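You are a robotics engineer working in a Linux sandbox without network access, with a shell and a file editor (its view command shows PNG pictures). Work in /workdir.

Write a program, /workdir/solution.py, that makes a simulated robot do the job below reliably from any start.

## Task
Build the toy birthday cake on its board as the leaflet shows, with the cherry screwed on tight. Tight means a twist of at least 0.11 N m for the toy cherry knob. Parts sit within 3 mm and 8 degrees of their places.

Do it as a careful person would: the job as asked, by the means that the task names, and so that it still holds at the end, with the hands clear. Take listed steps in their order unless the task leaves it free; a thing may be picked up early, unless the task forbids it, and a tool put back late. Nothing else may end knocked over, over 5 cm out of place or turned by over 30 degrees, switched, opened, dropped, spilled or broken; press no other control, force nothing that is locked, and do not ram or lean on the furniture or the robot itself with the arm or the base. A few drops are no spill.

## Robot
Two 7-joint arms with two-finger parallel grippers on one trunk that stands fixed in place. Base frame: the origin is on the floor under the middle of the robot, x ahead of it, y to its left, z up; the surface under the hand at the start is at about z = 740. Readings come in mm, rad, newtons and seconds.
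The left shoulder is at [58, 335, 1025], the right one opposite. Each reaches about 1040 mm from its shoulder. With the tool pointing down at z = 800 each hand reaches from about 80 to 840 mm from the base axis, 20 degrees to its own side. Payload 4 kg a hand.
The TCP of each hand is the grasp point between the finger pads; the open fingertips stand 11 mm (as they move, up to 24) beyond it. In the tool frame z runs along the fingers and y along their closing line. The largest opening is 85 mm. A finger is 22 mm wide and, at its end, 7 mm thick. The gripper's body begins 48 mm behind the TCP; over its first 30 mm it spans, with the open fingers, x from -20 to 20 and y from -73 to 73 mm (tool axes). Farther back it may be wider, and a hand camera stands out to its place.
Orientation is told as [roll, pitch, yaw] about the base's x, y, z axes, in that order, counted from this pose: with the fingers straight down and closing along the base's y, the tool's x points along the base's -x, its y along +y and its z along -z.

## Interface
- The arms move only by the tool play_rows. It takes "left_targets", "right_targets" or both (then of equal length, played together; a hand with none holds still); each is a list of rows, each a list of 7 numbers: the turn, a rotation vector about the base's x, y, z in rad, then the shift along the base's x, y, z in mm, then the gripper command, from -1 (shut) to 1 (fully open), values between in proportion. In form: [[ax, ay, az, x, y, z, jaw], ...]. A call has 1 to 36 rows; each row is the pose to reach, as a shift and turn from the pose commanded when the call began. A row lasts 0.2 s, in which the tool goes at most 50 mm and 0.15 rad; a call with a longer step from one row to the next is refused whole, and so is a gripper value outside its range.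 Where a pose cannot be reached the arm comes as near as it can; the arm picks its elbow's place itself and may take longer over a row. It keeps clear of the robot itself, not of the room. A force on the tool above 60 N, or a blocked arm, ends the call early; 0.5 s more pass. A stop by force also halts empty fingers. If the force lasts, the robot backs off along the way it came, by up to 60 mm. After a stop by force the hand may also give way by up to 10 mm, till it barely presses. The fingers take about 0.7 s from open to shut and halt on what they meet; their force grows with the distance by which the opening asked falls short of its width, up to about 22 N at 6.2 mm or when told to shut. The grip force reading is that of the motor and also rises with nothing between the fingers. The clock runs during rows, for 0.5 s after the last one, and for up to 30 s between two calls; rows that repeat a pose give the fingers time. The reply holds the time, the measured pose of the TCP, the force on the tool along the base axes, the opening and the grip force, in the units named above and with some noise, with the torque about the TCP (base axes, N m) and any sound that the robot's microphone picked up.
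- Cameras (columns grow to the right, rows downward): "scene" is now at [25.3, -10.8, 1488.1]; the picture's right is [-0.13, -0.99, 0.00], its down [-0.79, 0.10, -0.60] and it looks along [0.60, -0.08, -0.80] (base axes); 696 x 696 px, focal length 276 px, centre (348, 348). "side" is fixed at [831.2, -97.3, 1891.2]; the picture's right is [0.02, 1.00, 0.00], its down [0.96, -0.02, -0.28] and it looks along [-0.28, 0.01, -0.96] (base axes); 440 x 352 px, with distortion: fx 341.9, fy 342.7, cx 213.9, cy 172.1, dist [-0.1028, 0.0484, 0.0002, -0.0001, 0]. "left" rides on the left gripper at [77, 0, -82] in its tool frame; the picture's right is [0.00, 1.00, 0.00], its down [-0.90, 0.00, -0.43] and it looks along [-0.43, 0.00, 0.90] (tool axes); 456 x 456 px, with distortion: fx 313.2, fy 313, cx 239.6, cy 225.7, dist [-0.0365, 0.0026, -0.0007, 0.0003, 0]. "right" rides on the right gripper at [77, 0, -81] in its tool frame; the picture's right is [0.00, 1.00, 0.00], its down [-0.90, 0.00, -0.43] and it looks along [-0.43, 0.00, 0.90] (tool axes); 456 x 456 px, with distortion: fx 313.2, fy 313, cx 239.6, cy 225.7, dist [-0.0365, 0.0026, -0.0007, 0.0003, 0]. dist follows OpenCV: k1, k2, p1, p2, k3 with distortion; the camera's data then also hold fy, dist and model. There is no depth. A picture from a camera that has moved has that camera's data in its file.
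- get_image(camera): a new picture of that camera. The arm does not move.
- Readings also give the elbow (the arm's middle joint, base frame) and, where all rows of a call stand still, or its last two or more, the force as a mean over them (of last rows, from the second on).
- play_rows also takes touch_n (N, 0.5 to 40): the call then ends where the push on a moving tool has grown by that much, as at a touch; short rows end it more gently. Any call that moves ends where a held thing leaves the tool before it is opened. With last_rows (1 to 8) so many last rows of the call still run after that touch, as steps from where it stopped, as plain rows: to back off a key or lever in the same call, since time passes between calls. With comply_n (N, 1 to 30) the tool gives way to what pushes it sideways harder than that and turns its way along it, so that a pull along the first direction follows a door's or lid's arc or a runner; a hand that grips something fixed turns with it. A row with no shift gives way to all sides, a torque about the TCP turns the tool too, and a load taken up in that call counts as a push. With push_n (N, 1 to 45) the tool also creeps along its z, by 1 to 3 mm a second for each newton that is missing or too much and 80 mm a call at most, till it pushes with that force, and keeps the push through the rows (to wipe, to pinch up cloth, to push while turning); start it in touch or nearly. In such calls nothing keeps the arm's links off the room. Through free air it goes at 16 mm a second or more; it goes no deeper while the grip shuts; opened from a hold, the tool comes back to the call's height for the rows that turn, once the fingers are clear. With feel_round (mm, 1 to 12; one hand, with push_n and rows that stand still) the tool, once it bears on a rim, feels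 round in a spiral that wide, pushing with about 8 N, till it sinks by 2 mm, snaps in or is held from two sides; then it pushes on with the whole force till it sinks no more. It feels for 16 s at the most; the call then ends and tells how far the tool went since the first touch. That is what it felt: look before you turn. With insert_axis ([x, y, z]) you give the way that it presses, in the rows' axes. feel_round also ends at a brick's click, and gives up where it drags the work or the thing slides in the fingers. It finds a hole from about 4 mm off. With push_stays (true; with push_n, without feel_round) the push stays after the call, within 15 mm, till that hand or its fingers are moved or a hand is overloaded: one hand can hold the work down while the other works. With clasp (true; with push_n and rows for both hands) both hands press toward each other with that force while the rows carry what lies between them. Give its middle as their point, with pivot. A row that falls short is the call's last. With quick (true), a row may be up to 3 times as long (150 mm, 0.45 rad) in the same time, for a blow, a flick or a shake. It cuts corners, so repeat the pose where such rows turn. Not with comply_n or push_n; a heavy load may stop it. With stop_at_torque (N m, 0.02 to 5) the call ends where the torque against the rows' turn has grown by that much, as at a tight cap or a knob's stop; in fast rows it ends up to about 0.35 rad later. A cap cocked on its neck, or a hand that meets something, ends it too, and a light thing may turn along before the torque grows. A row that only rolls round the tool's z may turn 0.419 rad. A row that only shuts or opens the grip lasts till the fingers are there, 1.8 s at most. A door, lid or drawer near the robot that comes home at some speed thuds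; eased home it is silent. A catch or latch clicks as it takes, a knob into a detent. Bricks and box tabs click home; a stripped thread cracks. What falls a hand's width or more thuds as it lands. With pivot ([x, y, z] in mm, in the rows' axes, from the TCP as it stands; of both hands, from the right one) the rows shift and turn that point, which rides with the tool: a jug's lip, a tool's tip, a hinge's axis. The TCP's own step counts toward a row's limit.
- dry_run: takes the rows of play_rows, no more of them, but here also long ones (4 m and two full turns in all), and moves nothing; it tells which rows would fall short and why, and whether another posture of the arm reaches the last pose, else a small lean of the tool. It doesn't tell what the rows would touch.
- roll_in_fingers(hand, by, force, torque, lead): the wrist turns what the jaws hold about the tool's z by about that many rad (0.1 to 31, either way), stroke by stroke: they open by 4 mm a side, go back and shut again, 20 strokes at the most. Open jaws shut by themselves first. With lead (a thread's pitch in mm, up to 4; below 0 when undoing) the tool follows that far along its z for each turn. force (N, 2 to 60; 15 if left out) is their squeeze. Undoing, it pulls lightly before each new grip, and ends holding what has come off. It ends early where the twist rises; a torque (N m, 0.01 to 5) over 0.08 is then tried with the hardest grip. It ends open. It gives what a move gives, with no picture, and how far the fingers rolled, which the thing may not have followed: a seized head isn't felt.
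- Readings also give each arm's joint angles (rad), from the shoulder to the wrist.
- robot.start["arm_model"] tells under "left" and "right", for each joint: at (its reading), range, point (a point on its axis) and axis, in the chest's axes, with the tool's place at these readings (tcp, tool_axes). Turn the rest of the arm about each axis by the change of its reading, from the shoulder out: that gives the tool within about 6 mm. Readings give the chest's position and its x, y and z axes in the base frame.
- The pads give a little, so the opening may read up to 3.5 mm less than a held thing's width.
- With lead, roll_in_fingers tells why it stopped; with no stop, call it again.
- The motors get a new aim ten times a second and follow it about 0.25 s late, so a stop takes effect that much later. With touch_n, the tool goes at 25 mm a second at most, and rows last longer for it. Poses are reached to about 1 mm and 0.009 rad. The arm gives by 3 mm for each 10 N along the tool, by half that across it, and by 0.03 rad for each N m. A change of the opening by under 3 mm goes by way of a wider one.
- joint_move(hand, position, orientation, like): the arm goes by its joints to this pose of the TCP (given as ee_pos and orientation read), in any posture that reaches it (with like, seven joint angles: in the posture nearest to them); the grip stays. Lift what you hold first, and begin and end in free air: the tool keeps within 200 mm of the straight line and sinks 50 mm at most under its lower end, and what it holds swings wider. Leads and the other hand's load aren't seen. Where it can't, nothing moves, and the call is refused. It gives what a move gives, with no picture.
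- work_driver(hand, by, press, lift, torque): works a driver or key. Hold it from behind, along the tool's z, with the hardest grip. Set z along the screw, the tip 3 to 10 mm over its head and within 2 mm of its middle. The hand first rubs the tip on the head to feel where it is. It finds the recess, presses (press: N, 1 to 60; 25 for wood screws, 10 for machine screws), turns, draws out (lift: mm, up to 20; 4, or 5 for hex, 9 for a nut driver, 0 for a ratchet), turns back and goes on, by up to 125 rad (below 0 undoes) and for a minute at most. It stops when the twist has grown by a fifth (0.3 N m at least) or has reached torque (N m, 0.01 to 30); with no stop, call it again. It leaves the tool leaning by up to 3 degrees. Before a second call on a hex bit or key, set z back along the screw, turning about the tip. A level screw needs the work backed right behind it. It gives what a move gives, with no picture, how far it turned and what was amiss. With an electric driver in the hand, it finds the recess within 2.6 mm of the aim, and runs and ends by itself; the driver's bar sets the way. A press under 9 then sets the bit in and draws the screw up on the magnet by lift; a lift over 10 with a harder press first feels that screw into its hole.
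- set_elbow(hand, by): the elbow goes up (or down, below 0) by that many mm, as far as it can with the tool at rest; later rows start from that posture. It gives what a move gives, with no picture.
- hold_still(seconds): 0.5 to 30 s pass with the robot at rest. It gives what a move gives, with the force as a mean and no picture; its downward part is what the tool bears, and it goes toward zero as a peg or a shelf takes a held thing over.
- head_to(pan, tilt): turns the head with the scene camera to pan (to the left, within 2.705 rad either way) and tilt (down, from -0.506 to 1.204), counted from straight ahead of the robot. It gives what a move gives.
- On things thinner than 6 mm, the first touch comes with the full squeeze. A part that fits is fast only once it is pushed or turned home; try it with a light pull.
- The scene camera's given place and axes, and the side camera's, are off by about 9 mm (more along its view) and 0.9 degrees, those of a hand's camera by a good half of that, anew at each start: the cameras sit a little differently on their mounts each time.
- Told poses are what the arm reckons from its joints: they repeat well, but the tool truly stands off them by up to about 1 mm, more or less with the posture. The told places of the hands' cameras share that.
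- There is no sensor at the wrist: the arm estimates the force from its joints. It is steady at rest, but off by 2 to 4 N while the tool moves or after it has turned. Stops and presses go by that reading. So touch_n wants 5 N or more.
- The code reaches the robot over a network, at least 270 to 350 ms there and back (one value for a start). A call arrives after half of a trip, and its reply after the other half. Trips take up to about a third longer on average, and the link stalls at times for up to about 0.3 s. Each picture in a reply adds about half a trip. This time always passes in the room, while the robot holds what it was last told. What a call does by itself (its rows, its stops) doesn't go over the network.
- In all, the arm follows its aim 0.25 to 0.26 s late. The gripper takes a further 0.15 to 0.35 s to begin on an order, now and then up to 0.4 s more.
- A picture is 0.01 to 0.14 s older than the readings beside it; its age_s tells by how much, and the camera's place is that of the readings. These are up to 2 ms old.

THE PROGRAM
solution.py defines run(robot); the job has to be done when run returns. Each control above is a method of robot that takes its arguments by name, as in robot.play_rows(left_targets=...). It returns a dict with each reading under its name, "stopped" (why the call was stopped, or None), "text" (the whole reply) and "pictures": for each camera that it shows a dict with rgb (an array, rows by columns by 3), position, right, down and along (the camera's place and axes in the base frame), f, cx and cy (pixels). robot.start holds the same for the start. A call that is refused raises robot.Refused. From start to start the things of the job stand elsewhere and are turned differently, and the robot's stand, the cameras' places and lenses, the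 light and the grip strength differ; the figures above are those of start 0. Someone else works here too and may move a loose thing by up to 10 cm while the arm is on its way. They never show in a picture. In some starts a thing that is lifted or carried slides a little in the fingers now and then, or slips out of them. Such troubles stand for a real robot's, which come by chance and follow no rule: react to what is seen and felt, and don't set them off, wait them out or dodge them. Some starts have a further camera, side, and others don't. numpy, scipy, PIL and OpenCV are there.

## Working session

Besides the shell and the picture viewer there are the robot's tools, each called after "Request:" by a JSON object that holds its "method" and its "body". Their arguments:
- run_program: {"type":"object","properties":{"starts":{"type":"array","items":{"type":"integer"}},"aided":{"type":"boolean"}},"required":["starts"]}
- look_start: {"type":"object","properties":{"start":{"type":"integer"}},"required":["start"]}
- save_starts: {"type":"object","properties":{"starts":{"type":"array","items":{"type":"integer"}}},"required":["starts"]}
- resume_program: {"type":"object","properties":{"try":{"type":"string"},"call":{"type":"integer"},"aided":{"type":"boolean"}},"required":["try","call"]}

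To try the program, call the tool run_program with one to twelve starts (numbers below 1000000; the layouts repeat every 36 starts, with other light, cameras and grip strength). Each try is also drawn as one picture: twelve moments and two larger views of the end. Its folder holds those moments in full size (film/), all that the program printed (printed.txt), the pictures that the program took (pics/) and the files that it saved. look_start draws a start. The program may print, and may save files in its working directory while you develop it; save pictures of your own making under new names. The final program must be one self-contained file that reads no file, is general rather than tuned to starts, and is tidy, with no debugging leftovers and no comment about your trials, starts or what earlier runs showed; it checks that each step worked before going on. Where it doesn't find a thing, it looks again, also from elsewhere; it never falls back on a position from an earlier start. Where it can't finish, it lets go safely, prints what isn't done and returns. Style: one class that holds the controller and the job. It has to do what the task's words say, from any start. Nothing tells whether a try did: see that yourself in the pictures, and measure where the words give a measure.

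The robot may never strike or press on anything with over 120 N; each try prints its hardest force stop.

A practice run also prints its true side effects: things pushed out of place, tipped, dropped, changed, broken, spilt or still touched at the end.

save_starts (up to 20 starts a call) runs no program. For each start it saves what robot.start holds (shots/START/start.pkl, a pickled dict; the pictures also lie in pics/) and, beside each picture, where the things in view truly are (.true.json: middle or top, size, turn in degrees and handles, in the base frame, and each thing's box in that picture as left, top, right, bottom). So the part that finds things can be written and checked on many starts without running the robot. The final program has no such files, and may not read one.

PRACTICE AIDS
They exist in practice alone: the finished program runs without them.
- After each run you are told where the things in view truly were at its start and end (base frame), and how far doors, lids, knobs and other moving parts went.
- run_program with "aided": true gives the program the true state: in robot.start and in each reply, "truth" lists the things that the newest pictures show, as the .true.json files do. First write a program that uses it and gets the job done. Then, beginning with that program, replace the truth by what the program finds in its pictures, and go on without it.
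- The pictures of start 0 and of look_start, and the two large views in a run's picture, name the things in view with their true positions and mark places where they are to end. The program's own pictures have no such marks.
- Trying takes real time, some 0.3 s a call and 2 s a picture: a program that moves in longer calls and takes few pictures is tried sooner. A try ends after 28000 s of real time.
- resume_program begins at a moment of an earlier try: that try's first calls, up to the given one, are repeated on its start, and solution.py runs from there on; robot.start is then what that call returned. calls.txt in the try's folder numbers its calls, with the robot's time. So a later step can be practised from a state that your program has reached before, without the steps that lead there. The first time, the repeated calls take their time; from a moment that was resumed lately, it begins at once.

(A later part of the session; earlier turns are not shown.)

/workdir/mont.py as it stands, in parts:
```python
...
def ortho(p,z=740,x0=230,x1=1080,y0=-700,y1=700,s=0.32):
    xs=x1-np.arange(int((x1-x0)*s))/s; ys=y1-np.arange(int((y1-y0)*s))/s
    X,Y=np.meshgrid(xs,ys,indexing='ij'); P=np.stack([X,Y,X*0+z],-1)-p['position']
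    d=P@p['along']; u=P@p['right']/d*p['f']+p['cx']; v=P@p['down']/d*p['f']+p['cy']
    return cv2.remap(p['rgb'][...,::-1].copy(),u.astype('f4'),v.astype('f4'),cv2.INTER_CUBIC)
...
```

```bash
cd /workdir; d=$(ls -d runs/* | tail -1); echo $d; sed 's/ F .*gap/ gap/' $d/printed.txt | cut -c1-130 | head -60; ls $d/pics/*.png | xargs -n1 basename | tr '\n' ' '
```

```text
runs/004_start0
err [0.  0.2 0.4] [ 0.1  0.5 -0. ] 11.8 [420.0, 450.2, 1000.4] [0.002, 0.009, 0.0] gap 85.2 0.0 
err [-0.3 -0.  -0.6] [-0.1  0.1 -0. ] 14.3 [544.6, -35.6, 864.1] [-0.002, -0.435, -0.523] gap 85.2 0.0 
     phi 271 536 [0.586, 0.737, -0.302, 1.538, 0.799, 0.949, 1.312] [297.9, -178.9, 1338.0]
err [ 0.5 -0.3  0.4] [ 0.3 -0.1  0.1] 16.8 [589.7, -61.4, 886.1] [0.005, 0.001, -0.522] gap 85.2 0.0 
     phi 288 621 [0.211, 0.874, -0.552, 1.147, 0.436, 1.229, 1.878] [374.9, -269.0, 1297.1]
err [0.  0.  0.1] [-0.2  0.4 -0.2] 20.1 [608.0, -50.2, 885.8] [-0.007, -0.004, -1.574] gap 85.2 0.0 
     phi 228 642 [0.34, 0.89, -0.304, 1.026, 0.246, 1.265, 0.955] [368.8, -227.1, 1291.0]
err [-0.5  0.   0. ] [-0.1 -0.2 -0. ] 23.7 [586.3, -79.7, 885.6] [0.003, 0.351, -2.792] gap 85.2 0.1 
     phi 158 505 [0.494, 0.586, 0.044, 1.669, 0.033, 0.539, -0.138] [268.0, -224.1, 1375.0]
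skip 724 160
err [0.8 0.3 0.6] [-0.3  0.3  0. ] 27.3 [622.8, -88.4, 886.3] [0.007, 0.0, 2.269] gap 85.2 0.2 
     phi 91 639 [0.557, 0.866, 0.346, 1.065, -0.272, 1.258, -1.114] [336.2, -164.9, 1295.8]
err [-0.7 -0.4 -0.5] [-0.1 -0.4 -0. ] 30.8 [585.6, -132.0, 870.2] [-0.007, -0.349, 1.224] gap 85.2 0.0 
     phi 43 521 [0.436, 0.667, 0.38, 1.618, -0.74, 0.853, -1.583] [300.0, -225.2, 1354.0]
err [-0.4 -0.5  0.2] [ 0.1 -0.3  0. ] 40.1 [523.2, -232.3, 829.9] [0.004, -0.44, -0.525] gap 85.2 0.0 
     phi 289 400 [0.312, 0.574, -0.168, 2.039, 1.07, 0.517, 1.227] [278.0, -265.1, 1379.2]
err [ 0.1  0.7 -0. ] [ 0.   0.  -0.2] 42.6 [551.7, -247.2, 836.0] [0.0, 0.001, -0.527] gap 85.2 0.0 
     phi 305 516 [-0.218, 0.782, -0.644, 1.599, 0.546, 0.949, 2.002] [345.1, -400.1, 1326.0]
err [ 0.  -0.4  0.3] [0.1 0.3 0.1] 45.9 [550.0, -249.3, 836.3] [-0.005, 0.002, -1.569] gap 85.2 0.0 
     phi 245 514 [-0.073, 0.712, -0.377, 1.611, 0.314, 0.883, 1.152] [332.1, -355.9, 1344.9]
err [-0.1 -0.1  0.7] [-0.2 -0.1 -0.1] 49.4 [523.8, -256.6, 831.5] [0.003, 0.349, -2.793] gap 85.2 0.1 
     phi 178 381 [0.012, 0.515, -0.119, 2.093, -0.105, 0.199, 0.342] [266.9, -333.1, 1391.0]
err [-0.2  0.  -0.7] [-0.1 -0.  -0. ] 52.1 [560.5, -243.1, 834.5] [0.002, -0.175, -2.793] gap 85.2 0.1 
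     phi 174 576 [0.218, 0.799, 0.058, 1.375, -0.01, 1.138, 0.18] [355.9, -270.3, 1318.0]
err [ 0.7 -0.  -0. ] [ 0.   0.  -0.1] 55.7 [549.5, -245.6, 836.0] [0.0, -0.001, 2.267] gap 85.2 0.1 
     phi 105 513 [0.387, 0.686, 0.353, 1.635, -0.293, 0.873, -0.792] [310.2, -233.9, 1349.0]
err [ 0.2 -0.5  0.2] [-0.1 -0.1  0.1] 59.1 [541.9, -270.3, 832.3] [-0.002, -0.347, 1.225] gap 85.2 0.1 
     phi 59 459 [0.175, 0.648, 0.394, 1.834, -0.84, 0.815, -1.15] [313.0, -290.9, 1359.1]
err [-0.7 -0.  -0. ] [-0.1 -0.  -0. ] 68.7 [404.9, -349.8, 819.7] [-0.002, -0.438, -0.523] gap 85.2 0.1 
     phi 303 251 [0.188, 0.426, -0.007, 2.515, 2.005, 0.318, 0.447] [231.9, -303.0, 1407.9]
err [ 0.1 -0.8 -0. ] [ 0.1 -0.3 -0.3] 71.8 [433.7, -366.7, 826.0] [0.004, -0.003, -0.529] gap 85.2 0.0 
     phi 320 393 [0.524, 0.627, 0.897, 2.079, 2.423, -0.775, 0.297] [281.0, -211.1, 1363.0]
err [ 0.3 -0.  -0. ] [0.1 0.2 0.1] 75.1 [432.3, -366.9, 826.0] [-0.004, 0.002, -1.569] gap 85.2 0.0 
     phi 260 391 [0.661, 0.761, 1.162, 2.079, 2.241, -0.941, -0.555] [298.0, -156.1, 1325.0]
err [-0.3 -0.   0.4] [-0.2  0.  -0. ] 78.7 [405.6, -374.5, 821.2] [0.004, 0.347, -2.792] gap 85.2 0.1 
     phi 202 274 [0.543, 0.698, 1.253, 2.463, 1.642, -0.922, -0.956] [300.9, -196.1, 1343.1]
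err [ 0.   0.1 -0.6] [ 0.1 -0.  -0.1] 81.4 [442.7, -361.0, 824.6] [-0.002, -0.173, -2.794] gap 85.2 0.1 
     phi 186 448 [0.745, 1.054, 1.405, 1.895, 2.204, -1.311, -1.806] [338.0, -87.9, 1227.0]
err [-0.   0.2 -0.1] [0. 0. 0.] 85.0 [430.8, -363.4, 825.9] [0.0, 0.0, 2.269] gap 85.2 0.1 
     phi 119 390 [0.78, 1.141, 1.62, 2.091, 1.97, -1.401, -2.728] [342.0, -67.9, 1194.0]
err [0.8 8.2 1.3] [-7.4  0.7 21.8] 88.0 [424.5, -379.6, 823.4] [-0.009, -0.22, 1.605] gap 85.2 0.1 
    >> right hand out of reach, approached as far as the arm can: row 7 (row 7: joint 6, 7 at its end (1 is at the shoulder); shor
     phi 80 373 [0.497, 1.494, 1.911, 2.066, 1.815, -2.049, -3.061] [436.1, -142.0, 1051.2]
err [ 0.8 -0.2 -0.2] [-0.1  0.1  0. ] 96.8 [550.8, -450.2, 899.8] [-0.002, 0.0, -0.523] gap 85.2 0.2 
err [-0.5  0.6  0.5] [ 0.3 -0.   0.1] 98.8 [616.4, -518.3, 883.7] [0.005, -0.607, -0.787] gap 85.2 0.1 
     phi 308 451 [0.546, 0.846, 1.14, 1.878, 1.979, -0.464, 0.393] [337.1, -171.8, 1298.9]
err [-0.2 -0.4 -0.3] [ 0.  -0.2  0.1] 101.5 [654.0, -556.6, 903.8] [0.002, -0.002, -0.784] gap 85.2 0.1 
     phi 320 663 [-0.058, 0.986, 0.843, 0.93, 2.463, -1.454, -0.079] [411.9, -357.8, 1252.8]
err [ 0.2  0.7 -0.2] [-0.1  0.1 -0.2] 104.8 [663.2, -537.7, 901.3] [-0.002, -0.176, -1.749] gap 85.2 0.0 
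     phi 259 658 [0.136, 1.063, 1.105, 0.962, 2.4, -1.443, -1.075] [428.0, -288.0, 1225.0]
err [-0.4 -0.4  1.1] [ 0.   0.1 -0.2] 108.9 [641.0, -558.3, 903.7] [0.0, 0.26, 2.964] gap 85.2 0.0 
     phi 178 574 [0.183, 0.979, 1.262, 1.391, 2.004, -1.262, -2.208] [408.9, -275.1, 1253.9]
err [-9.8 11.1 -0.3] [-8.3 -5.2 23.7] 112.0 [657.1, -571.5, 901.2] [0.0, -0.005, 2.334] gap 85.2 0.0 
    >> right hand out of reach, approached as far as the arm can: row 6 (row 6: joint 7 at its end (1 is at the shoulder); short b
     phi 120 718 [0.017, 1.302, 1.71, 0.876, 1.695, -1.852, -3.054] [467.0, -336.1, 1130.9]
err [38.7 23.4 13.4] [-33.2   1.8  91.4] 113.5 [657.2, -571.6, 901.5] [0.0, -0.004, 2.334] gap 85.2 0.1 
    >> right hand out of reach, approached as far as the arm can: row 1 (row 1: joint 7 at its end (1 is at the shoulder); short b
     phi 64 585 [0.017, 1.3, 1.71, 0.876, 1.695, -1.852, -3.054] [467.0, -336.1, 1130.9]
err [ 0.  -0.2 -0.2] [-0.2 -0.1  0.1] 121.0 [600.0, -400.2, 899.8] [-0.002, -0.003, -0.522] gap 85.2 0.1 
err [0.  0.4 0.1] [ 0.1  0.4 -0. ] 123.1 [709.1, -352.9, 813.5] [-0.002, -0.604, -0.523] gap 85.2 0.1 
000_left.png 000_right.png 000_scene.png 000_side.png 006_right.png 009_right.png 011_right.png 014_right.png 016_right.png 019_right.png 023_right.png 026_right.png 028_right.png 031_right.png 033_right.png 036_right.png 038_right.png 042_right.png 045_right.png 047_right.png 050_right.png 052_right.png 055_right.png 057_right.png 062_right.png 065_right.png 068_right.png 070_right.png 073_right.png 075_right.png 080_right.png 083_right.png 085_right.png 088_right.png 090_right.png 092_right.png 097_right.png 099_right.png 101_right.png 104_right.png 110_left.png 113_left.png 115_left.png 117_left.png 120_left.png 122_left.png 127_left.png 129_left.png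 132_left.png 134_left.png 136_left.png 139_left.png 143_left.png 146_left.png 148_left.png 150_left.png 152_left.png 155_left.png 159_left.png 162_left.png 164_left.png 166_left.png 168_left.png 173_left.png 175_left.png 177_left.png 179_left.png 180_scene.png 
```

```bash
cd /workdir; cat > grid.py <<'E'
import sys,cv2,numpy as np,glob
# grid.py run cols scale crop n n n
run,cols,sc,crop=sys.argv[1],int(sys.argv[2]),float(sys.argv[3]),sys.argv[4]
run=glob.glob(f'runs/{run}*')[0]
ims=[]
for n in sys.argv[5:]:
    f=glob.glob(f'{run}/pics/{int(n):03d}_*.png')[0]; im=cv2.imread(f)
    if crop!='-':
        a,b,c,d=map(int,crop.split(',')); im=im[b:d,a:c]
    if 'scene' not in f: im=im[::-1,::-1]
    im=cv2.resize(im,None,fx=sc,fy=sc,interpolation=cv2.INTER_CUBIC if sc>1 else cv2.INTER_AREA); cv2.putText(im,n,(3,15),0,.5,(0,255,255),1); ims.append(im)
while len(ims)%cols: ims.append(ims[0]*0)
cv2.imwrite('v/a.png',np.vstack([np.hstack(ims[i:i+cols]) for i in range(0,len(ims),cols)]))
E
python3 grid.py 004 3 1 - 6 14 19 97 101 104; cp v/a.png v/b.png;  python3 grid.py 004 4 1.8 140,126,340,326 23 31 36 42 62 65 70 80 83 88 127 134 143 146 159 164
```

```text
(no output)
```

View /workdir/v/b.png

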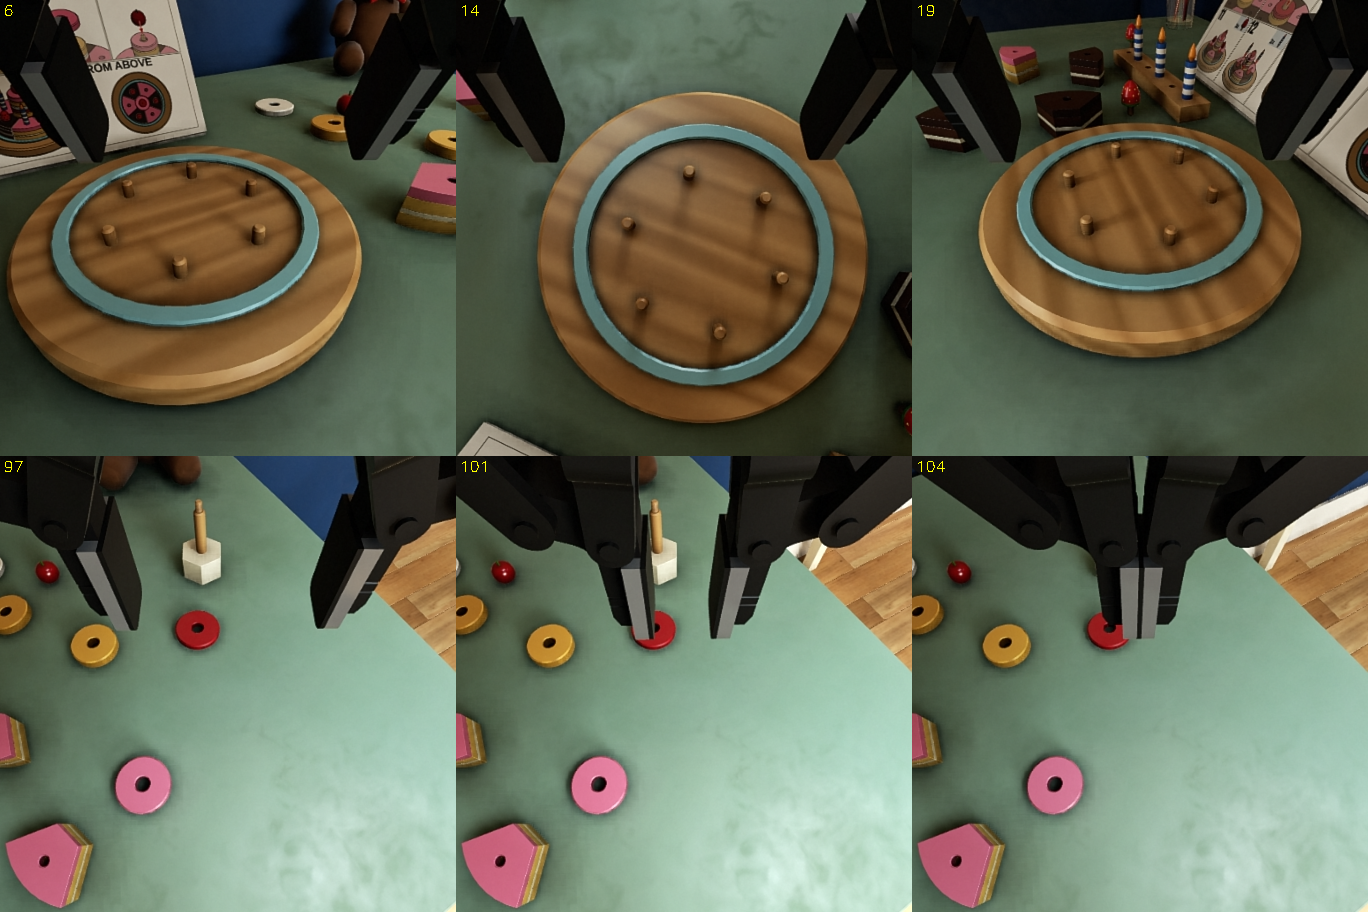

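View /workdir/v/a.png

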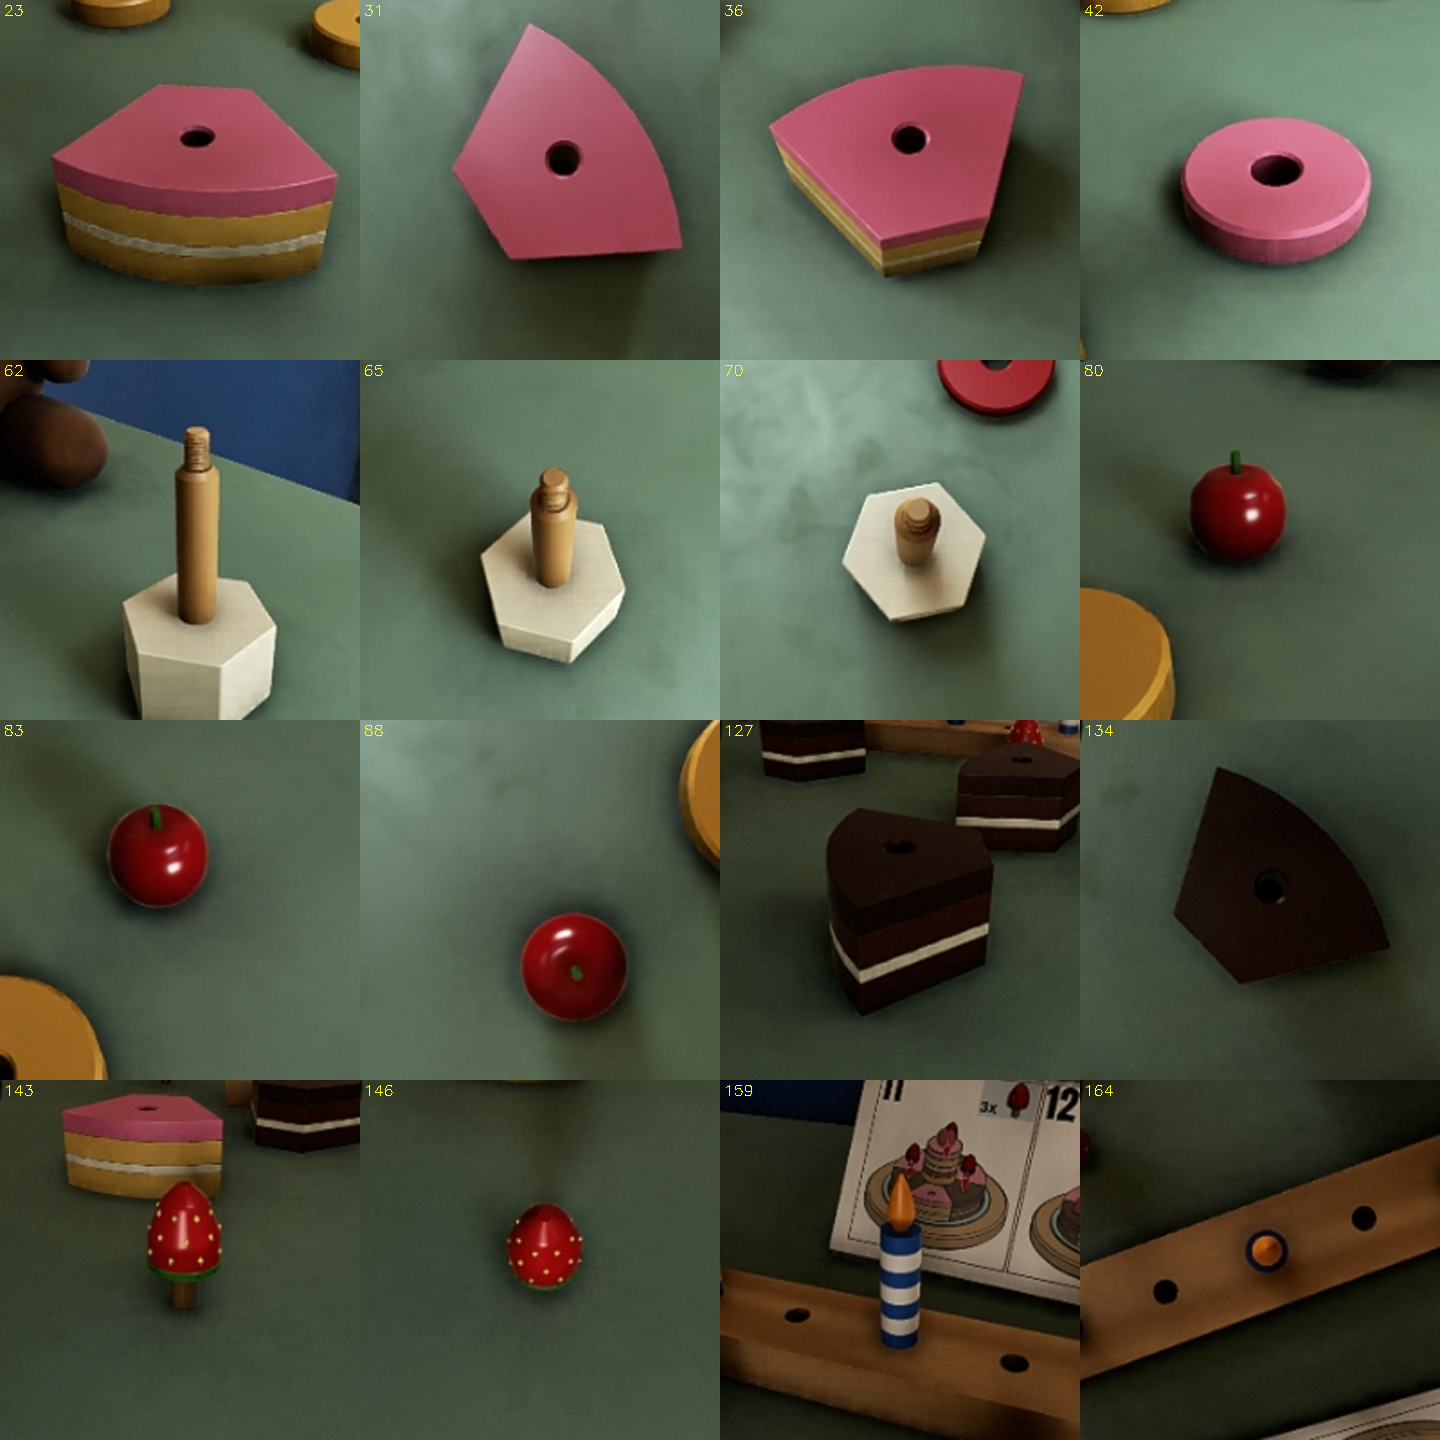

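```bash
cd /workdir; cat > geo.py <<'E'
import numpy as np, cv2, json, glob
from types import SimpleNamespace as Rec
from scipy.spatial.transform import Rotation as Rot
DEG=np.pi/180
def unit(v): return v/np.maximum(np.linalg.norm(v,axis=-1,keepdims=True),1e-12)
def pose(p=(0,0,0),turn=(0,0,0)):
    T=np.eye(4); T[:3,:3]=Rot.from_rotvec(turn).as_matrix(); T[:3,3]=p; return T
def apply(T,P): return np.asarray(P)@T[:3,:3].T+T[:3,3]
inv=np.linalg.inv
def circle(r,z,n=40,at=(0,0)):
    a=np.arange(n)*2*np.pi/n
    return np.stack([at[0]+r*np.cos(a),at[1]+r*np.sin(a),np.full(n,float(z))],1)
def solid(rings,marked=(),step=2.0):
    V=np.array(rings,float); W=np.roll(V,-1,1)
    side=unit(np.cross(W[1:]-V[:-1],V[1:]-W[:-1]))
    up=np.broadcast_to([0,0,1.],V[:1].shape)
    N=np.concatenate([-up,side,up])
    mark=np.zeros(V.shape[:2]); mark[list(marked)]=1
    flat=lambda *xs:np.concatenate([x.reshape(-1,3) for x in xs])
    a,b=flat(V,V[:-1]),flat(W,V[1:])
    n1,n2=flat(N[:-1],side),flat(N[1:],np.roll(side,1,1))
    m=np.r_[mark.ravel(),np.zeros(side.size//3)]>0
    cnt=np.maximum(1,np.round(np.linalg.norm(b-a,axis=1)/step+.0137)).astype(int)
    i=np.repeat(np.arange(len(a)),cnt); t=(np.arange(len(i))-(np.cumsum(cnt)-cnt)[i]+.5)/cnt[i]
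    normals=flat(side,-up[:,0],up[:,0]); on=flat(V[:-1],V[0,0],V[-1,0])
    return Rec(pts=a[i]+t[:,None]*(b-a)[i],tan=unit(b-a)[i],n1=n1[i],n2=n2[i],marked=m[i],len=(np.linalg.norm(b-a,axis=1)/cnt)[i],normals=normals,offsets=(normals*on).sum(1),verts=flat(V),body=len(V)>1)
def lathe(prof,marked=(),n=40,at=(0,0)): return solid([circle(r,z,n,at) for r,z in prof],marked)
def line(ring):
    s=solid([ring],[0]); s.n1=s.n2; return s
def hidden(s,P,eye,grow=-0.15):
    a=P@s.normals.T-s.offsets-grow; b=eye@s.normals.T-s.offsets-grow
    t=a/np.where(abs(a-b)<1e-9,1e-9,a-b)
    enter=np.where(a>0,np.where(b>=0,2,t),0).max(1); leave=np.where((b>0)&(a<=0),t,1).min(1)
    return enter<leave
def outline(shape,eye):
    idx=[];o=0
    for s in shape:
        e=eye-s.pts; f1=(e*s.n1).sum(1)>0; f2=(e*s.n2).sum(1)>0
        k=np.flatnonzero((f1!=f2)|(s.marked&f1))
        for q in shape:
            if q is not s and q.body and len(k): k=k[~hidden(q,s.pts[k],eye)]
        idx.append(k+o); o+=len(s.pts)
    return np.concatenate(idx)
def cat(shape,k): return np.concatenate([getattr(s,k) for s in shape])
def load(f):
    d=json.load(open(f[:-4]+'.json')); d['rgb']=cv2.imread(f)[...,::-1].copy(); return d
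def view(d,fix=np.eye(4)):
    T=np.eye(4); T[:3,:3]=Rot.from_matrix(np.array([d['right'],d['down'],d['along']]).T).as_matrix(); T[:3,3]=d['position']
    return Rec(told=T,T=T@fix,f=np.array([d['f'],d.get('fy',d['f'])]),c=np.array([d['cx'],d['cy']]),dist=np.array(d.get('dist',[0]*5),float),rgb=d['rgb'],img=cv2.GaussianBlur(d['rgb'].astype('f4'),(0,0),.7))
def project(v,P):
    Q=(np.asarray(P)-v.T[:3,3])@v.T[:3,:3]; z=np.maximum(Q[...,2],1); x=Q[...,0]/z; y=Q[...,1]/z
    k1,k2,p1,p2,k3=v.dist; r=np.minimum(x*x+y*y,3); g=1+r*(k1+r*(k2+r*k3))
    return np.stack([x*g+2*p1*x*y+p2*(r+2*x*x),y*g+p1*(r+2*y*y)+2*p2*x*y],-1)*v.f+v.c
def sample(img,uv): return cv2.remap(img,uv[...,0].astype('f4'),uv[...,1].astype('f4'),cv2.INTER_CUBIC,borderMode=cv2.BORDER_REPLICATE)
def edges(v,uv,n,reach):
    s=np.arange(-reach-.5,reach+.51,.5); t=n[:,::-1]*[1,-1]
    pr=sum(sample(v.img,uv[:,None]+n[:,None]*s[None,:,None]+k*t[:,None]) for k in(-1,0,1))/3
    g=np.linalg.norm(pr[:,2:]-pr[:,:-2],axis=2); return s[1:-1],g
def nearest(s,g,sig):
    pk=np.zeros_like(g,bool); pk[:,1:-1]=(g[:,1:-1]>=g[:,:-2])&(g[:,1:-1]>g[:,2:])
    sc=np.where(pk,g*np.exp(-.5*(s/sig)**2),0); k=np.clip(sc.argmax(1),1,len(s)-2); r=np.arange(len(g))
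    a,b,c=g[r,k-1],g[r,k],g[r,k+1]
    return s[k]+.5*np.clip(.5*(a-c)/np.minimum(a-2*b+c,-1e-6),-.5,.5),np.where(sc.max(1)>0,b,0)
E
cat > ba.py <<'E'
from geo import *
import sys,pickle
def slice_ring(ri,ro,g,z,n=12):
    a=np.pi/6-np.arcsin(g/ro); y=ri*np.tan(np.pi/6)-g/np.cos(np.pi/6); t=np.linspace(-a,a,n+1)
    return np.array([[ri,y,z],[ri,-y,z]]+[[ro*np.cos(k),ro*np.sin(k),z] for k in t])-[50,0,0]
def hexr(a,z): return circle(a/np.cos(np.pi/6),z,6)
def s_slice(d): return [solid([slice_ring(d.ri,d.ro,d.g,z) for z in(0,d.h)],[1]),line(circle(d.hr,d.h,20))]
def s_disc(d): return [lathe([(d.r,0),(d.r,d.h-d.c),(d.r-d.c,d.h)]),line(circle(d.hr,d.h,24))]
def s_board(d): return [lathe([(d.r,d.h-8),(d.r,d.h-d.c),(d.r-d.c,d.h)],[2],n=120),line(circle(d.ri,d.rh,120)),line(circle(d.ro,d.rh2,120))]+[lathe([(d.pr,d.h),(d.pr,d.ph-d.pc),(d.pr-d.pc,d.ph)],n=20,at=d.pd*np.array([np.cos(k*np.pi/3),np.sin(k*np.pi/3)])) for k in range(6)]
def s_core(d): return [solid([hexr(d.a,0),hexr(d.a,d.h)],[1]),lathe([(d.pr,d.h),(d.pr,d.ph-d.pc),(d.pr-d.pc,d.ph)],n=24),lathe([(d.sr,d.ph),(d.sr,d.sh-d.sc),(d.sr-d.sc,d.sh)],n=24)]
run='runs/004_start0/pics/'
V=lambda n:view(load(glob.glob(run+'%03d_*.png'%n)[0]))
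def tri(obs):
    A=0;b=0
    for n,(u,v_) in obs:
        v=V(n); K=np.array([[v.f[0],0,v.c[0]],[0,v.f[1],v.c[1]],[0,0,1]]); x,y=cv2.undistortPoints(np.array([[[455.-u,455-v_]]]),K,v.dist)[0,0]
        r=unit(v.T[:3,:3]@[x,y,1]); M=np.eye(3)-np.outer(r,r); A=A+M; b=b+M@v.T[:3,3]
    return np.linalg.solve(A,b)
def onz(n,u,v_,z):
    v=V(n); K=np.array([[v.f[0],0,v.c[0]],[0,v.f[1],v.c[1]],[0,0,1]]); x,y=cv2.undistortPoints(np.array([[[455.-u,455-v_]]]),K,v.dist)[0,0]
    r=v.T[:3,:3]@[x,y,1]; return v.T[:3,3]+r*(z-v.T[2,3])/r[2]
if __name__=='__main__':
  for z in(765,775):
    for n,ps in((14,[(232,172),(309,197),(326,277),(263,332),(185,303),(171,223)]),(6,[(180,260),(259,227),(251,182),(192,165),(127,183),(108,228)]),(19,[(258,229),(301,189),(267,151),(204,145),(156,174),(174,219)])):
        P=np.array([onz(n,*p,z) for p in ps]); c=P.mean(0); print(z,n,c.round(1),np.linalg.norm(P-c,axis=1).mean().round(1),(np.arctan2(*(P-c).T[1::-1])/DEG%60).round(0))
  print([np.linalg.norm(onz(14,a,252,z)-onz(14,b,252,z))/2 for a,b,z in((82,411,760),(118,377,764),(132,362,764))])
E
python3 ba.py;  python3 grid.py 004 2 3 100,40,330,320 6 9
```

```text
765 14 [614.6 -45.  765. ] 58.6 [31. 30. 31. 30. 30. 31.]
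765 6 [642.5 -66.  765. ] 62.5 [30. 31. 31. 30. 31. 30.]
765 19 [635.  -25.7 765. ] 62.2 [30. 30. 31. 29. 31. 30.]
775 14 [615.2 -45.8 775. ] 56.0 [31. 30. 31. 30. 30. 31.]
775 6 [629.2 -60.2 775. ] 58.1 [30. 31. 31. 30. 31. 30.]
775 19 [629.7 -38.6 775. ] 58.2 [30. 30. 31. 29. 31. 30.]
[np.float64(121.56206445375639), np.float64(93.67426314770086), np.float64(83.07322648328172)]
```

View /workdir/v/a.png

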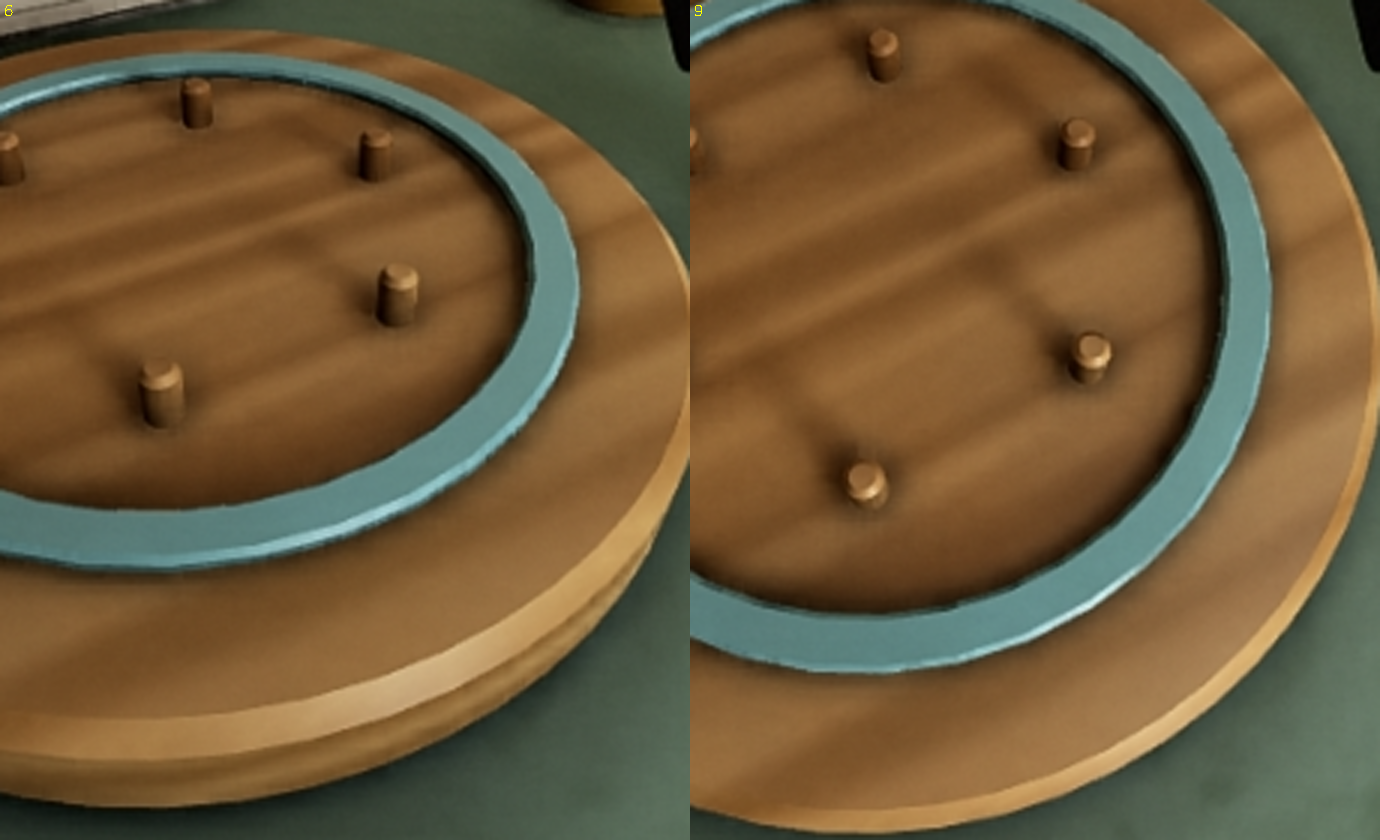

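```bash
cd /workdir; cat > ba2.py <<'E'
from ba import *
from scipy.optimize import least_squares
def BA(objs,fix,sched,freefix=True,pert=None):
    views={n:V(n) for o in objs for n in o.views}; pert={n:np.zeros(3) for n in views}
    for reach,sig,freed in sched:
        cols=[('fix',i) for i in range(6)]+[(n,i) for n in views for i in range(3)]+[(id(o),k) for o in objs for k in ['x','y','z','yaw']+list(vars(o.d))]
        ix={c:i for i,c in enumerate(cols)}; H=np.zeros((len(cols),)*2); b=np.zeros(len(cols)); st={}
        for o in objs:
            sh=o.f(o.d); P=cat(sh,'pts'); Tn=cat(sh,'tan'); L=cat(sh,'len'); dP={}
            for k in vars(o.d):
                d2=Rec(**vars(o.d)); setattr(d2,k,getattr(d2,k)+1e-6); dP[k]=(cat(o.f(d2),'pts')-P)/1e-6
            T=pose(o.p[:3],[0,0,o.p[3]])
            for n in o.views:
                v=views[n]; v.T=pose(pert[n])@v.told@fix; T0=v.T
                i=outline(sh,apply(inv(T),v.T[:3,3])); W=apply(T,P[i]); uv=project(v,W)
                ok=(uv>4).all(1)&(uv<451).all(1)&~((uv[:,1]>290)&(abs(uv[:,0]-228)>110)); i=i[ok];W=W[ok];uv=uv[ok]
                tt=project(v,W+.01*Tn[i]@T[:3,:3].T)-uv; nn=unit(tt)[:,::-1]*[1,-1]
                s,g=edges(v,uv,nn,reach); r,a=nearest(s,g,sig)
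                w=np.minimum(a/12,1)/(1+(r/(sig*.5))**2)*np.minimum(1,np.linalg.norm(tt,axis=1)*100*L[i]/3)
                J=np.zeros((len(i),len(cols))); dd=lambda dW:((project(v,W+dW*1e-3)-uv)*nn).sum(1)*1e3
                for k in range(3): J[:,ix[id(o),'xyz'[k]]]=dd(np.eye(3)[k]); J[:,ix[n,k]]=-dd(np.eye(3)[k])
                J[:,ix[id(o),'yaw']]=dd(np.cross([0,0,1],W-o.p[:3]))
                for k in dP: J[:,ix[id(o),k]]=dd(dP[k][i]@T[:3,:3].T)
                for k in range(6):
                    e=np.eye(6)[k]*1e-5; v.T=T0@pose(e[:3],e[3:]); J[:,k]=((project(v,W)-uv)*nn).sum(1)/1e-5
                v.T=T0; H+=J.T@(J*w[:,None]); b+=J.T@(w*r); st[n]=np.median(abs(r)); v.dbg=uv
        for c,i in ix.items():
            if c[0]=='fix': H[i,i]+=(.01 if c[1]<3 else 1000) if freefix else 1e12
            elif c[0] in views: k=30 if freed else 300; H[i,i]+=k; b[i]-=k*pert[c[0]][c[1]]
            elif c[1]=='z': H[i,i]+=1e9
            elif c[1] in('x','y','yaw'): H[i,i]+=.01 if c[1]!='yaw' else 100
            else: H[i,i]+=.5 if freed else 1e9
        for o in objs:
            for k in o.fixed: H[ix[id(o),k],ix[id(o),k]]+=1e9
        x=np.linalg.solve(H,b); fix=fix@pose(x[:3],x[3:6])
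        for n in views: pert[n]+=[x[ix[n,k]] for k in range(3)]
        for o in objs:
            o.p=o.p+np.array([x[ix[id(o),k]] for k in('x','y','z','yaw')])
            for k in vars(o.d): setattr(o.d,k,getattr(o.d,k)+x[ix[id(o),k]])
    print('fix',fix[:3,3].round(2),(Rot.from_matrix(fix[:3,:3]).as_rotvec()/DEG).round(2))
    for o in objs:
        print(o.f.__name__,(o.p/[1,1,1,DEG]).round(2),{k:round(float(v),2) for k,v in vars(o.d).items()})
        print('    ',' '.join('%d:%.2f%s'%(n,st[n],pert[n].round(1)) for n in o.views))
    return fix,views
def draw(views,ns,half=100,sc=2,cols=3):
    ims=[]
    for n in ns:
        v=views[n]; im=cv2.resize(v.rgb[...,::-1],None,fx=sc,fy=sc,interpolation=cv2.INTER_CUBIC)
        for u in v.dbg: cv2.circle(im,tuple(((u+.5)*sc-.5).round().astype(int)),0,(0,255,0),-1)
        c=np.clip((v.dbg.max(0)+v.dbg.min(0))/2,half,455-half).astype(int); ims.append(im[(c[1]-half)*sc:(c[1]+half)*sc,(c[0]-half)*sc:(c[0]+half)*sc][::-1,::-1])
    while len(ims)%cols: ims.append(ims[0]*0)
    cv2.imwrite('v/a.png',np.vstack([np.hstack(ims[i:i+cols]) for i in range(0,len(ims),cols)]))
O=lambda f,p,views,fixed=(),**d:Rec(f=f,p=np.array(p,float),views=views,d=Rec(**{k:float(v) for k,v in d.items()}),fixed=fixed)
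if __name__=='__main__':
    sl=O(s_slice,[550,-247,740,143*DEG],[23,26,28,31,33,36,38],['h'],ri=25,ro=75,g=.1,h=36,hr=5)
    di=O(s_disc,[432,-365,740,0],[42,45,47,50,52,55,57],['h'],r=28,h=12,c=1.5,hr=8)
    co=O(s_core,[659,-561,740,30*DEG],[62,65,68,70,73],[],a=25,h=36,pr=7,ph=94,pc=1.5,sr=4,sh=106,sc=1)
    S=[(16,12,0)]*6+[(8,5,0)]*4+[(5,3,1)]*3+[(3,1.5,1)]*5
    fix,vs=BA([sl,di,co],np.eye(4),S)
    pickle.dump((fix),open('v/fixR.pkl','wb'))
    draw(vs,[23,31,42,62,65,70])
    obs=((14,[(232,172),(309,197),(326,277),(263,332),(185,303),(171,223)]),(6,[(180,260),(259,227),(251,182),(192,165),(127,183),(108,228)]),(19,[(258,229),(301,189),(267,151),(204,145),(156,174),(174,219)]))
    def res(x):
        a=np.arange(6)*np.pi/3+x[4]; P=np.stack([x[0]+x[3]*np.cos(a),x[1]+x[3]*np.sin(a),a*0+x[2]],1); out=[]
        for n,ps in obs:
            v=V(n); v.T=v.told@fix; uv=project(v,P)
            for p in ps: d=uv-(455-np.array(p)); out+=list(d[np.argmin((d**2).sum(1))])
        return out
    r=least_squares(res,[618,-50,785,53,.53]); print(r.x,np.std(r.fun))
E
python3 ba2.py
```

```text
fix [ 3.14 -0.53  4.03] [0.61 0.51 0.41]
s_slice [ 547.6  -246.04  740.    143.1 ] {'ri': 22.76, 'ro': 73.63, 'g': -1.36, 'h': 36.0, 'hr': 4.98}
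     23:0.13[ 0.1  0.2 -0.2] 26:0.22[ 0.  -0.2  0.1] 28:0.31[-0.1 -0.   0.1] 31:0.28[-0.1  0.1  0. ] 33:0.25[ 0.1  0.1 -0.2] 36:0.21[0.  0.1 0. ] 38:0.32[-0.  -0.2 -0.3]
s_disc [ 431.33 -365.34  740.     -5.44] {'r': 27.81, 'h': 12.0, 'c': 0.6, 'hr': 8.02}
     42:0.45[ 0.1  0.3 -0. ] 45:0.27[ 0.2 -0.2  0.1] 47:0.35[ 0.1 -0.4  0.2] 50:0.29[0.1 0.2 0. ] 52:0.52[-0.3  0.1  0.2] 55:0.24[ 0.   0.1 -0. ] 57:0.32[-0.1 -0.1 -0.1]
s_core [ 659.02 -561.02  740.     30.06] {'a': 25.52, 'h': 34.73, 'pr': 7.03, 'ph': 92.39, 'pc': 0.59, 'sr': 4.02, 'sh': 105.95, 'sc': 1.19}
     62:0.21[-0.   0.3 -0.2] 65:0.14[-0.  -0.2  0.1] 68:0.16[ 0.1  0.  -0. ] 70:0.15[-0.1  0.1 -0. ] 73:0.24[-0.  -0.2 -0.1]
[ 6.19566293e+02 -5.05120736e+01  7.80707962e+02  5.33713833e+01
  5.24789100e-01] 0.5640627719913609
```

View /workdir/v/a.png

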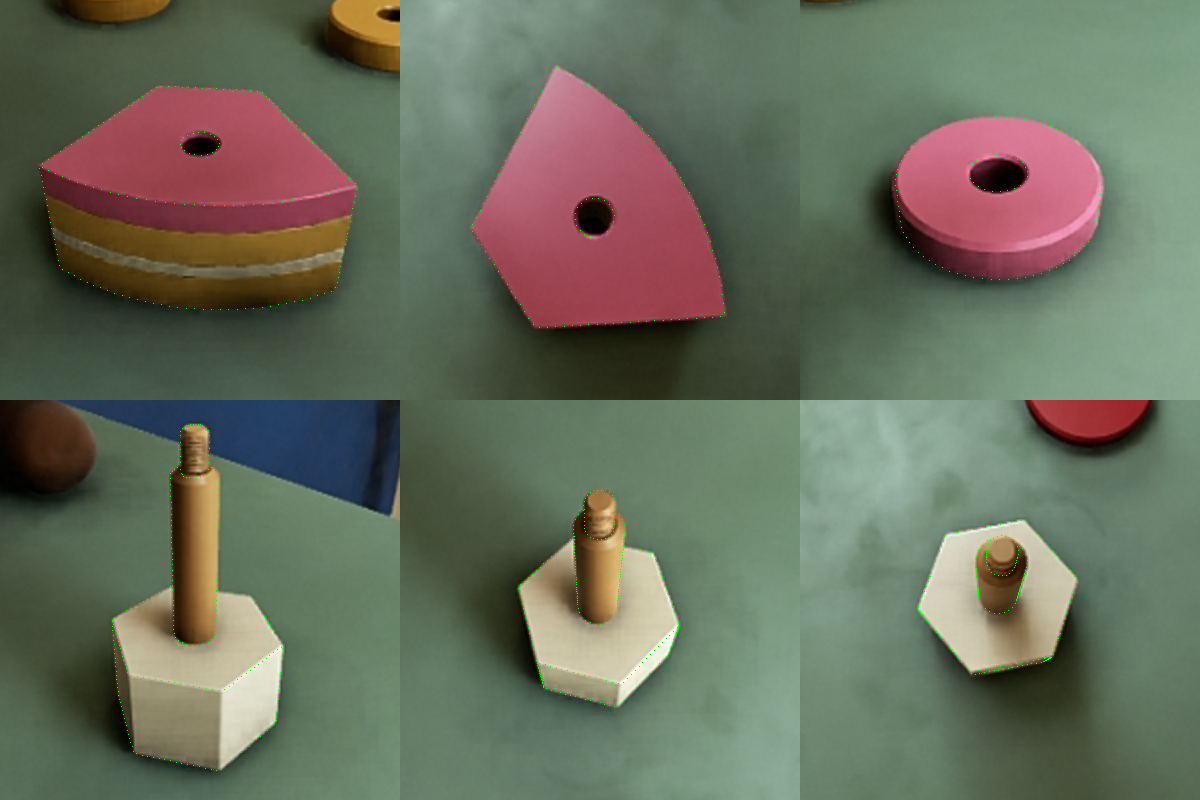

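```bash
cd /workdir; sed -i 's/-\[50,0,0\]/-[53,0,0]/' ba.py; cat > ba3.py <<'E'
from ba2 import *
fix=pickle.load(open('v/fixR.pkl','rb'))
def s_board(d): return [lathe([(d.r,d.h-8),(d.r,d.h-d.c),(d.r-d.c,d.h)],[2],n=120),line(circle(d.ri,d.rh,120)),lathe([(d.ro,d.h),(d.ro,d.rh2)],n=120)]+[lathe([(d.pr,d.h),(d.pr,d.ph-d.pc),(d.pr-d.pc,d.ph)],n=20,at=d.pd*np.array([np.cos(k*np.pi/3),np.sin(k*np.pi/3)])) for k in range(6)]
def s_board2(d):
    s=s_board(d); s[2].body=False; return s
sl=O(s_slice,[547.6,-246,740,143*DEG],[23,26,28,31,33,36,38],['h'],ri=25.7,ro=76.5,g=.1,h=36,hr=5)
di=O(s_disc,[431.3,-365.3,740,0],[42,45,47,50,52,55,57],['h'],r=28,h=12,c=1.5,hr=8)
co=O(s_core,[659,-561,740,30*DEG],[62,65,68,70,73],[],a=25,h=35,pr=7,ph=94,pc=1.5,sr=4,sh=106,sc=1)
bo=O(s_board2,[619.5,-50.5,740,30*DEG],[6,9,11,14,16,19],[],r=115,h=29,c=4,ri=78,ro=88,rh=33,rh2=32,pr=4,ph=41,pc=1.2,pd=53.3)
S=[(8,5,1)]*5+[(5,3,1)]*3+[(3,1.5,1)]*5
fix,vs=BA([sl,di,co,bo],fix,S); pickle.dump((fix),open('v/fixR.pkl','wb'))
draw(vs,[6,14],half=180,sc=2,cols=2); cv2.imwrite('v/b.png',cv2.imread('v/a.png'))
bo.views=[110,113,115,117,120,122]
ch=O(s_slice,[488,143,740,114*DEG],[127,129,132,134,136,139],['h','hr','ri'],**vars(sl.d))
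fl,vs=BA([ch,bo],np.eye(4),[(16,12,0)]*8+[(8,5,0)]*4+[(5,3,1)]*3+[(3,1.5,1)]*5);pickle.dump((fl),open('v/fixL.pkl','wb'))
# rectified side views
ims=[]
for n,fx,c,h in((80,fix,None,90),(143,fl,(468,275),90),(159,fl,(747,194),90),(62,fix,(659,-561),90)):
    v=V(n); v.T=v.told@fx
    if c is None:
        rs=[]
        for m,(a,b) in((80,(1236-1080,452-360)),(83,(156,808-720)),(88,(577-360,974-720))):
            w=V(m); w.T=w.told@fx; rs.append((w,np.array([339-a/1.8,325-b/1.8])))
        c=least_squares(lambda x:np.concatenate([project(w,x)-u for w,u in rs]),[738,-370,770]).x; print('cherry top',c); c=c[:2]
    d=unit(np.array(c)-v.T[:2,3]); z0=735 if n!=62 else 760
    S_,Z=np.meshgrid(np.arange(-18,18,.1),z0+np.arange(90,0,-.1)); P=np.stack([c[0]+d[1]*S_,c[1]-d[0]*S_,Z],-1)
    im=sample(v.rgb,project(v,P))[...,::-1].copy(); im=(255*(im/255)**.7).astype('u1')
    for k in range(0,90,5): cv2.line(im,(0,k*10),(20,k*10),(255,255,255)); cv2.putText(im,str(z0+90-k-740),(22,k*10+4),0,.4,(0,255,255)); im[k*10,30::50]=255
    ims.append(im)
cv2.imwrite('v/a.png',np.hstack(ims))
E
python3 ba3.py
```

```text
fix [ 3.72 -1.56  2.  ] [0.26 0.33 0.6 ]
s_slice [ 547.35 -245.85  740.    142.85] {'ri': 25.1, 'ro': 76.56, 'g': -0.37, 'h': 36.0, 'hr': 5.0}
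     23:0.27[ 0.1  0.2 -0.2] 26:0.17[-0.  -0.2  0.1] 28:0.20[-0.1  0.   0. ] 31:0.23[-0.1  0.   0. ] 33:0.22[ 0.2  0.1 -0.2] 36:0.24[ 0.   0.1 -0. ] 38:0.23[-0.  -0.2 -0.3]
s_disc [ 431.19 -365.51  740.      2.78] {'r': 27.93, 'h': 12.0, 'c': 0.0, 'hr': 8.09}
     42:0.43[ 0.   0.4 -0.1] 45:0.47[ 0.3 -0.3  0.1] 47:0.51[-0.1 -0.3  0.2] 50:0.29[-0.1  0.1 -0. ] 52:0.59[-0.1 -0.   0.3] 55:0.44[-0.   0.1 -0.1] 57:0.78[-0.1  0.1 -0.1]
s_core [ 658.95 -560.96  740.     29.87] {'a': 25.71, 'h': 34.99, 'pr': 7.1, 'ph': 92.46, 'pc': 0.39, 'sr': 4.08, 'sh': 106.69, 'sc': 1.69}
     62:0.22[ 0.1  0.3 -0.2] 65:0.21[-0.1 -0.1  0. ] 68:0.18[ 0.1  0.1 -0.1] 70:0.18[ 0.1 -0.  -0. ] 73:0.22[-0.2 -0.3 -0.1]
s_board2 [619.5  -50.43 740.    29.81] {'r': 116.53, 'h': 31.33, 'c': 3.19, 'ri': 79.3, 'ro': 88.87, 'rh': 33.52, 'rh2': 34.88, 'pr': 3.65, 'ph': 43.99, 'pc': 2.45, 'pd': 53.93}
     6:0.35[-0.1 -0.1  0.3] 9:0.43[0.3 0.  0.1] 11:0.41[ 0.  -0.1  0.2] 14:0.50[0.1 0.2 0.1] 16:0.42[-0.2  0.4 -0.4] 19:0.35[-0.1 -0.5 -0.3]
fix [  1.26  -4.37 -11.55] [-0.56  0.07 -0.17]
s_slice [487.11 143.52 740.   113.7 ] {'ri': 25.1, 'ro': 75.79, 'g': 0.05, 'h': 36.0, 'hr': 5.0}
     127:0.32[-0.  -0.1 -0.1] 129:0.28[0.1 0.  0. ] 132:0.33[-0.1 -0.1 -0.1] 134:0.21[-0.3 -0.2 -0. ] 136:0.43[ 0.3  0.3 -0.1] 139:0.13[ 0.1  0.  -0.1]
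s_board2 [619.38 -49.48 740.    29.98] {'r': 115.59, 'h': 30.88, 'c': 3.16, 'ri': 78.44, 'ro': 87.98, 'rh': 33.34, 'rh2': 34.66, 'pr': 3.76, 'ph': 42.79, 'pc': 1.64, 'pd': 53.55}
     110:0.40[-0.2 -0.3  0. ] 113:0.34[ 0.3  0.2 -0.2] 115:0.35[ 0.1  0.2 -0.5] 117:0.51[0.2 0.  0. ] 120:0.38[-0.1 -0.2  0.2] 122:0.36[-0.3  0.1  0.4]
cherry top [ 759.25000535 -368.86900315  772.53999136]
```

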